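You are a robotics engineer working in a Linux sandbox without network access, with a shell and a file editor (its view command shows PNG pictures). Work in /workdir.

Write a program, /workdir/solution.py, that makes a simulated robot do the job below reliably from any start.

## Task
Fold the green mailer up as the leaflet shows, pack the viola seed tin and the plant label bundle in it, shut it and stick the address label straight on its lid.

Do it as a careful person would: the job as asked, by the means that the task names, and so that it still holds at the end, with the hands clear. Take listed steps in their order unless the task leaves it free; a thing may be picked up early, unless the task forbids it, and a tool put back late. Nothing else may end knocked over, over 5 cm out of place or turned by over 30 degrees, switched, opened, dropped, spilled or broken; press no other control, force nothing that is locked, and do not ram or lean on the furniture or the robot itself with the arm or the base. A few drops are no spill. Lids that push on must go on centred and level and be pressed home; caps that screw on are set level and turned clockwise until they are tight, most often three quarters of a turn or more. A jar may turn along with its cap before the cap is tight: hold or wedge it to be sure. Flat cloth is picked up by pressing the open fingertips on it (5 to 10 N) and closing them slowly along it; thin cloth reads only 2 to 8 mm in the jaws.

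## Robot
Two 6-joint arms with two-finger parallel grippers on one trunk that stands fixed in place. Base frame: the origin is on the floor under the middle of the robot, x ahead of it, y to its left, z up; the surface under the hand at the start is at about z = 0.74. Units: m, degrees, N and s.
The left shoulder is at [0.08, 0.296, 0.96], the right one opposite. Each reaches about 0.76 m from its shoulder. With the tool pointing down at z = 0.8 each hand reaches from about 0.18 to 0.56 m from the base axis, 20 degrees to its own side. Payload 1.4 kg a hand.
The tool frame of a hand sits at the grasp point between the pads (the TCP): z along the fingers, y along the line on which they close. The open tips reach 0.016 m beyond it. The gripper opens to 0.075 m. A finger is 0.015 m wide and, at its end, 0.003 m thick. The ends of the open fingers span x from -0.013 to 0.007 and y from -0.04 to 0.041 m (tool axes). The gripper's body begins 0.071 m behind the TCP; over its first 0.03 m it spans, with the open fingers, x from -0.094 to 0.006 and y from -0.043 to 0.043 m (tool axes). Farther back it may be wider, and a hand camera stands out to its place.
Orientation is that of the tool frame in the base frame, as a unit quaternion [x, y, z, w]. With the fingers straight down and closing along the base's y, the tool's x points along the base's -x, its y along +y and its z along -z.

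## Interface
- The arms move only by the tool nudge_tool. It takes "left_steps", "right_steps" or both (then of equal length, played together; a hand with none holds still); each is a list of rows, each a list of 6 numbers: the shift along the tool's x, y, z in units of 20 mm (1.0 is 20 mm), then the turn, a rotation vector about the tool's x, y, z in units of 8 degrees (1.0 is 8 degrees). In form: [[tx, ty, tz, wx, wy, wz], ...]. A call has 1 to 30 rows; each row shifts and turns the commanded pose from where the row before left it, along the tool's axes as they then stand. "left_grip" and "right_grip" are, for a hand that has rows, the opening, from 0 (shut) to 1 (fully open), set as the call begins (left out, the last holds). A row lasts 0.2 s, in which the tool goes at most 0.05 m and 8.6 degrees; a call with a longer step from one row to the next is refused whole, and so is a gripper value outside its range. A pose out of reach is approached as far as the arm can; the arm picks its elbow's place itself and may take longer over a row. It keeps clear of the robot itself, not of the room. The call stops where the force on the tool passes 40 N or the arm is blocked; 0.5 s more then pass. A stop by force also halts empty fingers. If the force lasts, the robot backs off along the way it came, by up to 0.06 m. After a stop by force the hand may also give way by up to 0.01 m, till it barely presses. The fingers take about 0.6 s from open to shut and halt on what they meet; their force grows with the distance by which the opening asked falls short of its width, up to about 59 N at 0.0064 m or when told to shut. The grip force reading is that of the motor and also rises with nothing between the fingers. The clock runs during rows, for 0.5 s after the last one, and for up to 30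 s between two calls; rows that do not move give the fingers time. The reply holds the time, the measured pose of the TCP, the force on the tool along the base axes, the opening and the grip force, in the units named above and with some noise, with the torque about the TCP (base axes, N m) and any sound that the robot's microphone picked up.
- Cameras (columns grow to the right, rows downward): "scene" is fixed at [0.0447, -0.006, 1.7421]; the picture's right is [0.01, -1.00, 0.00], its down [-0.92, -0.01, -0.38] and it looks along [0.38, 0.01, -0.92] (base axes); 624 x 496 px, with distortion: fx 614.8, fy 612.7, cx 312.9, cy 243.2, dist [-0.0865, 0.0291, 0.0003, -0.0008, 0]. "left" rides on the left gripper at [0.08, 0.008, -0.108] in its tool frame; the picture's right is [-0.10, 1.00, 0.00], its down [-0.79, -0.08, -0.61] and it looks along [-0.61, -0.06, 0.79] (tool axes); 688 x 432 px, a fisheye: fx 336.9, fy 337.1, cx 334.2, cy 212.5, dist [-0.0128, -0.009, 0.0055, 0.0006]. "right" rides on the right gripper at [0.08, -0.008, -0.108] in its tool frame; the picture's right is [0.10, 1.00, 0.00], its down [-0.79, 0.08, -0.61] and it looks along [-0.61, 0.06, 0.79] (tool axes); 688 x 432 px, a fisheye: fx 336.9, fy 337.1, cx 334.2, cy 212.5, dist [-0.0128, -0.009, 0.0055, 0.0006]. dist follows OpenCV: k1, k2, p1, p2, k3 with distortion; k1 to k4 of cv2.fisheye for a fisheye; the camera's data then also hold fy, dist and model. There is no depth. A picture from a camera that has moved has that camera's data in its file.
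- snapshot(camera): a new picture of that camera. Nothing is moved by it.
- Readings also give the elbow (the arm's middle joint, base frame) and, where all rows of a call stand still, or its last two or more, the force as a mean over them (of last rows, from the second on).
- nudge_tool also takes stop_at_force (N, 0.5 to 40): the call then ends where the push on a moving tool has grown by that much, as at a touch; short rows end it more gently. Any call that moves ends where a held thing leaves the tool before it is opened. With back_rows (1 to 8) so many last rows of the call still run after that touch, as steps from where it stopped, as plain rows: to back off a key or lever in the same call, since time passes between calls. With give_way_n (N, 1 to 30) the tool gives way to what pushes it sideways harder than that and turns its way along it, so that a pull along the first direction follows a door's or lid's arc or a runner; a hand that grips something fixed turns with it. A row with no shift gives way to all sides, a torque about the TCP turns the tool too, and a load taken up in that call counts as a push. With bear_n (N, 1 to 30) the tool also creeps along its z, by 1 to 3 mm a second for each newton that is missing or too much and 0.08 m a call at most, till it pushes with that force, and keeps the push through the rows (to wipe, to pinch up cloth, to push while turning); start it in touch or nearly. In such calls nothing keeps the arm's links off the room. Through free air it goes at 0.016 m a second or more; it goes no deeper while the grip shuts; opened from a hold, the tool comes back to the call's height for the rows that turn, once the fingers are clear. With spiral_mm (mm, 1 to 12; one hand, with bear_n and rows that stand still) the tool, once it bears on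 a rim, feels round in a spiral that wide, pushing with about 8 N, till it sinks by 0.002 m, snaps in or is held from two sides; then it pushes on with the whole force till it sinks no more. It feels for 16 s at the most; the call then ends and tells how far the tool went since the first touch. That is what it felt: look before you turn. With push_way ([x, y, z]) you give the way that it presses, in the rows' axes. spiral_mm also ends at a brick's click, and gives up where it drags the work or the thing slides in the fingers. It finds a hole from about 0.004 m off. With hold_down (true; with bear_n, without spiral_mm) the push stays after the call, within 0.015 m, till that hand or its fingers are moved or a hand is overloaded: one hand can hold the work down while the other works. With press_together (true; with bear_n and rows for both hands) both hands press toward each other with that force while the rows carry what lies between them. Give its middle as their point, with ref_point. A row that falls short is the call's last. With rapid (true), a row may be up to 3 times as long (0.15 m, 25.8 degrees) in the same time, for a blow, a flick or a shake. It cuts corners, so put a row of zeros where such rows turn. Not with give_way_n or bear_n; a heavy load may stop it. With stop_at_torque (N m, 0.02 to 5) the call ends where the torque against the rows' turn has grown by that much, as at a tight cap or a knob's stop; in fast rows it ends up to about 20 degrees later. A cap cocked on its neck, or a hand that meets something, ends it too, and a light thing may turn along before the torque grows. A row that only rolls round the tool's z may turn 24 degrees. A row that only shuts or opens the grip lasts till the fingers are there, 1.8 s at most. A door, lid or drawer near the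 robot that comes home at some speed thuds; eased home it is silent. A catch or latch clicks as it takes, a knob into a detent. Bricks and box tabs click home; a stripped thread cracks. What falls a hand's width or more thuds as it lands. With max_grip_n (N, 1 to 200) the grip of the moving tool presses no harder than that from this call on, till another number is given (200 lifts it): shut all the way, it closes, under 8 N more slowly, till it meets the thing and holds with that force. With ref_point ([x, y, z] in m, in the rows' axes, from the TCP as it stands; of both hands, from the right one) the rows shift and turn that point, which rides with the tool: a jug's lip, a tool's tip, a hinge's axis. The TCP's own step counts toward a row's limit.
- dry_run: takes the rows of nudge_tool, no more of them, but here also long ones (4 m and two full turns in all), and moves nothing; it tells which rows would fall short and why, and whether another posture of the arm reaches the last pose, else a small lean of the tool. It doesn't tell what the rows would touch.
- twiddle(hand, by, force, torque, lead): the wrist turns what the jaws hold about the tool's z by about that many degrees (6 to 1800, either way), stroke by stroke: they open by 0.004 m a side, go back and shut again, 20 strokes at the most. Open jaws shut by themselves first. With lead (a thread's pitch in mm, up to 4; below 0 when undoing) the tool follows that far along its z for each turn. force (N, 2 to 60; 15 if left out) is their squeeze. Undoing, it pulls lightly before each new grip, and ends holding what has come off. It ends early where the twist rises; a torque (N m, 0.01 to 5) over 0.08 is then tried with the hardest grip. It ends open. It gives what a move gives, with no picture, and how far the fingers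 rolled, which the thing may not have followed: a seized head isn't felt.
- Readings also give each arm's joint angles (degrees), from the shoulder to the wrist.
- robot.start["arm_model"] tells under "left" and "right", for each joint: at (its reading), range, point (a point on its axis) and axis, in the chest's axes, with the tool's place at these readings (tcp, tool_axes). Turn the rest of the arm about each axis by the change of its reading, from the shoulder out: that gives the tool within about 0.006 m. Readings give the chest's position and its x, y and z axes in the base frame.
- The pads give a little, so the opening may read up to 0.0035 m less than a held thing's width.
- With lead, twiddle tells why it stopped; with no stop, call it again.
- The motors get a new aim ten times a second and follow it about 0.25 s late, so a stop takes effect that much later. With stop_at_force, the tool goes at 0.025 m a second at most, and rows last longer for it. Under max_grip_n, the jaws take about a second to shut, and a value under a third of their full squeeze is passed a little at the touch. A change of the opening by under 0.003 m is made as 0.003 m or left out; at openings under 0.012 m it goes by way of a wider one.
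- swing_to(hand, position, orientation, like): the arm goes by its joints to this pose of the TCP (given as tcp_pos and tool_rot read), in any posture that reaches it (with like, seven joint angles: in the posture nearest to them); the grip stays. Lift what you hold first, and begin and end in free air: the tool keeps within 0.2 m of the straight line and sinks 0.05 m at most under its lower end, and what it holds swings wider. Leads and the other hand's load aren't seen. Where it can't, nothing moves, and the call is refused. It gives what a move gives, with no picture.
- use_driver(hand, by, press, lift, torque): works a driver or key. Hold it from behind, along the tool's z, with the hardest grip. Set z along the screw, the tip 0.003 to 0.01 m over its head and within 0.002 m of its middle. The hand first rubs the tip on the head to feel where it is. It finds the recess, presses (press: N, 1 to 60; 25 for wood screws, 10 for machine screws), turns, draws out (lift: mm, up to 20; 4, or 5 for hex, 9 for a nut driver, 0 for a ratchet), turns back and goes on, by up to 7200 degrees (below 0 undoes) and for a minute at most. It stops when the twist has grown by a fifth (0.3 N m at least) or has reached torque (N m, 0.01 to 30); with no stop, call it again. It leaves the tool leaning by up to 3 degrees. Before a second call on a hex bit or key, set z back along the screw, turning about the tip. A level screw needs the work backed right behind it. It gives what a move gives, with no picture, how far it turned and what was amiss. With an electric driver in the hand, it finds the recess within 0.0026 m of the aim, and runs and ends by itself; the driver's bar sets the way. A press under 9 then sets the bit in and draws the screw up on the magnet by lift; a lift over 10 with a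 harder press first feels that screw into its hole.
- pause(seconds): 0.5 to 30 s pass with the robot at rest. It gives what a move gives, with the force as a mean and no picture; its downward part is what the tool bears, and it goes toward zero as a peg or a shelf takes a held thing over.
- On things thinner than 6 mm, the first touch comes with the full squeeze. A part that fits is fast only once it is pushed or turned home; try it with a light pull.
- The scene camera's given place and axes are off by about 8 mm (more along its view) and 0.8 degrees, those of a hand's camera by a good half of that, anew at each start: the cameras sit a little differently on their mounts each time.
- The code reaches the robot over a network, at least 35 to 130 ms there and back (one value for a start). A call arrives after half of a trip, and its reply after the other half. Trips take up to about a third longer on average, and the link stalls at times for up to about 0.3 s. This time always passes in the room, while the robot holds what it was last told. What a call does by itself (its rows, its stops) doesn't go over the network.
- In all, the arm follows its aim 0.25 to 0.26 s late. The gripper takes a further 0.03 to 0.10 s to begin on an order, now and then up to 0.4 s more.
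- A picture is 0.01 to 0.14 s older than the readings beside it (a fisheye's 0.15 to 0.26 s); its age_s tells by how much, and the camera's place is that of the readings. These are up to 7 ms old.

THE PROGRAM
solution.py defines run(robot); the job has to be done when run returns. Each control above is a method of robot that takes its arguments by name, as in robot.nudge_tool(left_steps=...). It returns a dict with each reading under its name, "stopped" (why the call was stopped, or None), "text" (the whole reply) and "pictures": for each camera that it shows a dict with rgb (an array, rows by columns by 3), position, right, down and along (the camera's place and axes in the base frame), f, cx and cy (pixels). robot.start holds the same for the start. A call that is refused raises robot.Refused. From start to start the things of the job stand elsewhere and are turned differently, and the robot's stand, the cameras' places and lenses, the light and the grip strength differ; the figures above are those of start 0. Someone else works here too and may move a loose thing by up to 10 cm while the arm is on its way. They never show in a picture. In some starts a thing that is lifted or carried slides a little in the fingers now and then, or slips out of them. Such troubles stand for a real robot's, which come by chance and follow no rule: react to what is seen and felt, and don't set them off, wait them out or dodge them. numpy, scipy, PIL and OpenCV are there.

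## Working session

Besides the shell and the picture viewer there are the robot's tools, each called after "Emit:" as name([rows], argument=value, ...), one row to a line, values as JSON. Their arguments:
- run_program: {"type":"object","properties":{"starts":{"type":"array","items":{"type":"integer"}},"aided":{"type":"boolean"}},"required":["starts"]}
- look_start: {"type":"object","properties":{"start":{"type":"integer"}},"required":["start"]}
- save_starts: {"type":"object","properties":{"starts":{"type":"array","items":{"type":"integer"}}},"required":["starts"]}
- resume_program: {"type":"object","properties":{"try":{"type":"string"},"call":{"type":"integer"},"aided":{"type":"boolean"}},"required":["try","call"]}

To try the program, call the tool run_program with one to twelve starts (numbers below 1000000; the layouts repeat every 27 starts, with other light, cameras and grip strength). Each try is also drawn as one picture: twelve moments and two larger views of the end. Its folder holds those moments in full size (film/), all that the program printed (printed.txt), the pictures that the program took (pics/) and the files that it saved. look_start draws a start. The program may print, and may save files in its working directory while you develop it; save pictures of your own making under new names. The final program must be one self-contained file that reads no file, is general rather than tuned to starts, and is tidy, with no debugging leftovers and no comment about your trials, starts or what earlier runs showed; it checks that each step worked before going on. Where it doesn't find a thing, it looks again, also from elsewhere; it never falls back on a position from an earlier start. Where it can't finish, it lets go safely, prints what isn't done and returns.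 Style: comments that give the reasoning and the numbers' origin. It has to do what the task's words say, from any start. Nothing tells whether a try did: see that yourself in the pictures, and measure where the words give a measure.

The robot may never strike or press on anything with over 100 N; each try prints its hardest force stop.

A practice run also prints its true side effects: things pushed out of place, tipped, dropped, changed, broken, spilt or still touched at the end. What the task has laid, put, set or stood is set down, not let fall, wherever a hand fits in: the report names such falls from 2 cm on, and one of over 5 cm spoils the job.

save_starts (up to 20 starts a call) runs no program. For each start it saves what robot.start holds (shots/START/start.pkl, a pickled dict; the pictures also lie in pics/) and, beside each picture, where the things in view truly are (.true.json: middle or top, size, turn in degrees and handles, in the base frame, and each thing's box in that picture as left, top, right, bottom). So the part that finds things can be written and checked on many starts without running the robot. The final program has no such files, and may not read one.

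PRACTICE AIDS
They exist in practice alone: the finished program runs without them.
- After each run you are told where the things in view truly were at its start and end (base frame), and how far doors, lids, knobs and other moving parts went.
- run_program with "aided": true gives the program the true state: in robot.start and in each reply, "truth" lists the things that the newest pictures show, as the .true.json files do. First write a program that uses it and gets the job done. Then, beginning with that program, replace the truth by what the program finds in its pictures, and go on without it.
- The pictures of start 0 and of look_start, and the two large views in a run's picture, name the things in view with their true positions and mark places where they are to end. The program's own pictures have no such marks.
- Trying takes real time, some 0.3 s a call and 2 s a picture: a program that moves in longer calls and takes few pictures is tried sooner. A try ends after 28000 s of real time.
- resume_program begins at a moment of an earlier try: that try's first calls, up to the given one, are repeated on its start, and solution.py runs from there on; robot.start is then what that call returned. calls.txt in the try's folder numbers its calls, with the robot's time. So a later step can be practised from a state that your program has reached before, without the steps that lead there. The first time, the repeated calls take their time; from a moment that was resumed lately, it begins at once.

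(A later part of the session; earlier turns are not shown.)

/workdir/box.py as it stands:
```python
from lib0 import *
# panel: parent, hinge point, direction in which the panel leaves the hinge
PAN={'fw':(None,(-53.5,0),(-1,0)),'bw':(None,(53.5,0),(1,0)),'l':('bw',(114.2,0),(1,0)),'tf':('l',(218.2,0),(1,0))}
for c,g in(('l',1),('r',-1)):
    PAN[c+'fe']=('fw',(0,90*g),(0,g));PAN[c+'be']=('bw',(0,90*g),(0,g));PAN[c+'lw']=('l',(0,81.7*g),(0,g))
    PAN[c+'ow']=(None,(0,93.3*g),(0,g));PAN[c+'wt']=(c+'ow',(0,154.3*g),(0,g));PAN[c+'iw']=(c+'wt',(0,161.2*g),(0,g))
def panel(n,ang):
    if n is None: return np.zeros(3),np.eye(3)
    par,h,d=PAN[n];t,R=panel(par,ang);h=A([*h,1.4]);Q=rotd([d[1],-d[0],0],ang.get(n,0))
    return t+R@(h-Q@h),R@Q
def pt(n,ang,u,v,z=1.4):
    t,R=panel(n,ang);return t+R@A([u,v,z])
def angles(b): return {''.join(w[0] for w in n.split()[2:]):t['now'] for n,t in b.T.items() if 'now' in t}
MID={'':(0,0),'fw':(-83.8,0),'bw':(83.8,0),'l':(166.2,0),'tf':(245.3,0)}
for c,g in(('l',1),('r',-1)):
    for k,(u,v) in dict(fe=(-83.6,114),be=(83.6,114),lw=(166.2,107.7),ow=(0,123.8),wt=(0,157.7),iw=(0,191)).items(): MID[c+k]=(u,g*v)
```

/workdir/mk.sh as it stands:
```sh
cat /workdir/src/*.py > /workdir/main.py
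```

```bash
cd /workdir && ls && cat fs.sh && wc -l src/*.py && cat solution.py | head -40
```

```text
__pycache__
bl.py
bl2.py
box.py
br.sh
cal1.py
cal2.py
cal3.py
carve.pkl
carve.py
carve2.py
cl.py
cmd.py
cmd_.py
d1.py
d2.py
dev.py
e1.py
ed.py
exp
final.py
fit0.py
fm.py
fr.py
fr2.py
fs.sh
g1.py
g10.py
g11.py
g12.py
g13.py
g14.py
g15.py
g16.py
g17.py
g18.py
g19.py
g2.py
g20.py
g21.py
g22.py
g23.py
g24.py
g25.py
g26.py
g27.py
g28.py
g29.py
g3.py
g4.py
g5.py
g6.py
g7.py
g8.py
g9.py
geo.py
geo2.py
hand.py
harness.py
hv.py
ko.py
ko2.py
last.sh
lg.sh
lib0.py
lib1.py
m1.py
m2.py
m3.py
m4.py
m5.py
main.py
mk.sh
mont.py
old
pc.py
pics
pipe.py
pk.py
pl.py
pl2.py
pl3.py
pv.py
reh.py
rs.sh
runs
shots
show.py
sl.py
solution.py
src
start0
sv.py
sv1.py
sv2.py
sv3.py
sv4.py
sv5.py
t1.py
t10.py
t2.py
t3.py
t4.py
t5.py
t6.py
t7.py
t8.py
t9.py
tc.py
tk.py
tk1.py
tp.py
ts.py
tv.py
tv2.py
v
vu.py
w1.py
w10.py
w11.py
w2.py
w3.py
w4.py
w5.py
w6.py
w7.py
w8.py
w9.py
# fs.sh [options]: set up solution.py for full dev runs
cat > /workdir/solution.py <<F
import sys;sys.path.insert(0,'/workdir')
from harness import *
def run(robot): full(robot,${1:-troubles=2})
F
   190 src/1_base.py
   218 src/2_vision.py
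   223 src/3_arm.py
   299 src/4_rig.py
    91 src/5_watch.py
   167 src/6_survey.py
   493 src/7_fold.py
   303 src/8_pack.py
   149 src/9_label.py
   258 src/A_job.py
  2391 total
import sys;sys.path.insert(0,'/workdir')
from harness import *
def run(robot): full(robot,troubles=4)
```

```bash
cd /workdir && cat harness.py 2>/dev/null | head -200; cat final.py
```

```text
"dev harness: logging, checkpoints, truth"
import sys,os,pickle,time,traceback,numpy as np
sys.path.insert(0,'/workdir')
import main
from main import *
np.set_printoptions(suppress=True,linewidth=200,precision=1)
SHORT={'fw':'front','bw':'back','l':'lid','tf':'tuck'}
for c,s in(('l',''),('r','_r')):
    for k,v in dict(fe='front_ear',be='back_ear',lw='wing',ow='outer',wt='top',iw='inner').items(): SHORT[c+k]=v+s
LONG={v:k for k,v in SHORT.items()}
import box
MID={SHORT.get(k,'floor'):v for k,v in box.MID.items()}
def brief(an,low=2.5): return ' '.join(f'{LONG[k]}={v:.0f}' for k,v in an.items() if abs(v)>=low)
class Spy:
    def __init__(s,robot):
        s.robot=robot;s.start=robot.start;s.Refused=robot.Refused;s.n=0;s.T={};s.age={};s.f=open('log.txt','w');s.logs=[];s.upd(robot.start);s.clock=0;s.looks=[]
    def say(s,*a): print(*a,file=s.f,flush=True)
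    def upd(s,r):
        for t in r.get('truth',[]): s.T[t['name']]=t;s.age[t['name']]=s.n
    def __getattr__(s,name):
        def f(**k):
            try: r=getattr(s.robot,name)(**k)
            except s.robot.Refused as e: s.n+=1;s.say('  ! refused',s.n,name,str(e)[:150]);raise
            s.n+=1
            if name=='snapshot': s.upd(r)
            s.clock=r.get('clock',s.clock)
            for l in r['text'].split('\n'):
                if any(w in l for w in('heard','reach','short','stopped','leant','thud')): s.say('  !',s.n,l[:130])
            s.logs.append((name,k,{a:b for a,b in r.items() if a!='pictures'},s.n));return r
        return f
    def mailer(s,prior,age=3):
        "true mailer from the middles of its panels; unseen creases keep the prior"
        an=dict(prior.angles);obs={};known=set()
        for n,t in s.T.items():
            if s.n-s.age[n]<age and n.startswith('green mailer') and 'inside' not in n and 'centre' in t:
                k=SHORT.get(''.join(w[0] for w in n.split()[2:]),'floor');obs[k]=np.array(t['centre'])*1000
                if 'now' in t: an[k]=t['now'];known.add(k)
        if len(obs)<2: return prior,known
        free=[k for k in CREASES if k not in known];a0=np.array([an[k] for k in free],float)
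        def res(x):
            a=dict(an,**dict(zip(free,x[3:])));o,R=flat_frame(*x[:3])
            return np.r_[np.concatenate([R@spot(k,*MID[k],**a)+o-p for k,p in obs.items()]),(x[3:]-a0)*0.01]
        x=least_squares(res,np.r_[prior.pose,a0]).x
        return Mailer(x[:3],dict(an,**dict(zip(free,x[3:])))),known
def slim(p):
    "a picture small enough to keep"
    q=Picture.__new__(Picture);q.__dict__.update({k:v for k,v in p.__dict__.items() if k in('focal','middle','fisheye','lens','eye','axes','told','table_colour')})
    return dict(q.__dict__,raw=cv2.imencode('.png',p.raw)[1],arm=p.arm.name if p.arm else None)
def unslim(d):
    p=Picture(dict(f=d['focal'][0],fy=d['focal'][1],cx=d['middle'][0],cy=d['middle'][1],model='fisheye' if d['fisheye'] else '',dist=d['lens'],position=d['eye']/1000,right=d['axes'][:,0],down=d['axes'][:,1],along=d['axes'][:,2],rgb=cv2.imdecode(d['raw'],1)),d['table_colour'])
    p.raw=cv2.imdecode(d['raw'],1);p.arm=d['arm'];return p
def dev(cls,cheat=True,marks=True):
    class Dev(cls):
        def picture(s,camera,shot=None):
            shot=shot or s.call('snapshot',camera=camera)['pictures'][camera]
            p=super().picture(camera,shot);p.raw=shot['rgb'];return p
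        def true(s,age=3):
            s.truth,s.known=s.robot.mailer(getattr(s,'truth',s.mailer),age);return s.truth
        def track(s,pictures,spans,unsure):
            true=s.true(3);prior=s.mailer;t=time.time()
            m=true if cheat else super().track(pictures,spans,unsure)
            s.robot.looks.append(dict(n=s.robot.n,pictures=[slim(p) for p in pictures],spans=spans,prior=(prior.pose,prior.angles),true=(true.pose,true.angles),known=s.known,got=(m.pose,m.angles),locked=set(s.locked)))
            if not hasattr(s,'bias'): s.bias=m.pose-true.pose
            e=m.pose-true.pose-s.bias;bad=' '.join(f'{LONG[k]}={m.angles[k]:.0f}({true.angles[k]:.0f})' for k in CREASES if k in s.known and k not in s.locked and abs(m.angles[k]-true.angles[k])>6)
            s.robot.say(s.robot.n,'LOOK',np.round(m.pose).astype(int),s.changed(m.angles),*(['POSE',e] if norm(e*[1,1,2])>3.5 else []),*(['ERR',bad] if bad else []),*([f'ex {x:.2f}'] if (x:=explained(m,pictures))<0.85 else []))
            return m
        def true_frame(s,name,z=TABLE_Z):
            t=s.robot.T[name];c=np.array(t['centre'])*1000
            return flat_frame(c[0],c[1],t['yaw']+(0 if t['size'][0]>t['size'][1] else 90),z)
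        def tell(s,*names):
            o,ax=s.true().frame
            for n in names:
                t=s.robot.T[n];s.robot.say('     ',n,(np.array(t['centre'])*1000-o)@ax,'yaw',round(t['yaw']-s.truth.pose[2],1),'tilt',t['tilt'],'age',s.robot.n-s.robot.age[n])
        def changed(s,an):
            old=getattr(s,'said',{});new={k:v for k,v in an.items() if abs(v-old.get(k,0))>=2.5};s.said={**old,**new}
            return brief(new,0)
        def mark(s,tag):
            if not marks: return
            s.robot.snapshot(camera='scene');t=s.true(1);b=getattr(s,'bias',np.zeros(3));d=s.mailer.frame[1].T@(t.frame[0]+b*[1,1,0]-s.mailer.frame[0])
            hands=' '.join(f"{a.name[0].upper()}{np.round(s.at(a)).astype(int)}{np.round(s.at(a)-s.aimed_at(a)).astype(int)}g{a.gap:.1f}" for a in s.arms if s.at(a)[1]<185 or s.at(a)[2]<100)
            s.robot.say(s.robot.n,' ',tag,s.changed({k:t.angles[k] for k in s.known}),'| d',np.round(d[:2]),round(t.pose[2]+b[2]-s.mailer.pose[2]),hands)
    return Dev
def save(job,name):
    d={k:v for k,v in job.__dict__.items() if k!='robot' and not callable(v)}
    pickle.dump((d,job.robot.n),open(f'{name}.ck','wb'));job.robot.say('== checkpoint',name,'call',job.robot.n,'clock',job.robot.clock)
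def load(cls,robot,f):
    import glob
    job=cls.__new__(cls);d,n=pickle.load(open(glob.glob(f)[0],'rb'));job.__dict__.update(d);job.robot=robot;robot.n=n
    for a in job.arms: a.read(robot.start)
    job.sweeps=getattr(job,'sweeps',dict(left=int(job.mailer.angles['wing']>60),right=int(job.mailer.angles['wing_r']>60)));job.catches=getattr(job,'catches',0)
    job.choice=getattr(job,'choice',0);job.pictures=[p for p in job.pictures if hasattr(p,'edges')]
    return job
def guard(spy,f):
    try: f()
    except Exception: spy.say(traceback.format_exc()[-700:])
    finally: pickle.dump(spy.logs,open('logs.pkl','wb'));pickle.dump(spy.looks,open('looks.pkl','wb'))
LACKS=['card','path','floor']+[a+b for a in 'LR' for b in('j0','j1','j2','j3','j4','j5','chest','room','edge')]
def lacks(n,i):
    names=['card','floor']+[a+b for a in 'LR' for b in('j0','j1','j2','j3','j4','j5','chest','room','motor','lid','edge')]
    return ' '.join(f'{k}={v:.0f}' for k,v in zip(names,n.lacks[:,i]) if v>=1.5)
class Stop(Exception): pass
def devjob(marks=True,until=None,troubles=99):
    class J(dev(Job,False,marks)):
        def planned(s,n,pose,x):
            if n is None: s.robot.say('   plan ->',pose,*(['for',x] if norm(pose-x) else []))
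            elif n.costs(pose[None],x)[0]>4: s.robot.say('   plan',pose.round(),lacks(n,0))
        def attempt(s,title,*a,**k):
            i=len(s.done)
            if until is not None and i>until: raise Stop
            if i: save(s,f's{i}',title)
            return super().attempt(title,*a,**k)
        def report(s,text):
            s.robot.say(s.robot.n,'TROUBLE',text);print(s.robot.n,text);s.ntroubles=getattr(s,'ntroubles',0)+1
            if s.ntroubles>troubles: raise Stop
    return J
def save(job,name,title=''):
    d={k:v for k,v in job.__dict__.items() if k not in('robot','ntroubles') and not callable(v)}
    d['pictures']=d.get('pictures',[])[:1]
    pickle.dump((d,job.robot.n),open(f'{name}.ck','wb'));job.robot.say('==',name,title,'call',job.robot.n,'clock',job.robot.clock,'MB',__import__('resource').getrusage(0).ru_maxrss//1024)
def guard(spy,f):
    try: f()
    except Stop: pass
    except Exception: spy.say(traceback.format_exc()[-700:]);print('CRASH')
    finally: pickle.dump(spy.logs,open('logs.pkl','wb'));pickle.dump(spy.looks,open('looks.pkl','wb'))
def full(robot,ck=None,**k):
    spy=Spy(robot);J=devjob(**k)
    def f():
        j=load(J,spy,f'/workdir/runs/{ck[0]}*/{ck[1]}.ck') if ck else J(spy)
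        j.finish()
    guard(spy,f)
"main.py without the development hooks -> solution.py"
import re,os,sys
os.system('sh /workdir/mk.sh')
s=open('/workdir/main.py').read()
s=re.sub(r'^ *self\.(mark|planned)\(.*\n','',s,flags=re.M)
for old,new in(("    def mark(self, tag):\n        pass\n\n",""),("    def planned(self, *_):\n        pass\n\n",""),("    def report(self, text):\n        print(text)\n\n",""),
  ("        self.lacks = np.maximum(lacks, 0)\n        return (self.lacks ** 2).sum(0)\n","        return (np.maximum(lacks, 0) ** 2).sum(0)\n")):
    assert s.count(old)==1,old;s=s.replace(old,new)
s=s.replace('self.report(','print(')
compile(s,'solution.py','exec')
open('/workdir/solution.py','w').write(s)
import ast,collections
names=collections.Counter(re.findall(r'[A-Za-z_]\w*',s))
t=ast.parse(s)
defs=[n.name for n in ast.walk(t) if isinstance(n,(ast.FunctionDef,ast.ClassDef))]+[x.id for n in t.body if isinstance(n,ast.Assign) for x in ast.walk(n.targets[0]) if isinstance(x,ast.Name)]+[a.asname or a.name for n in t.body if isinstance(n,(ast.Import,ast.ImportFrom)) for a in n.names]
print(len(s.split('\n')),'lines; unused:',[d for d in defs if names[d]<2],'long:',[i+1 for i,l in enumerate(s.split('\n')) if len(l)>135])
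```

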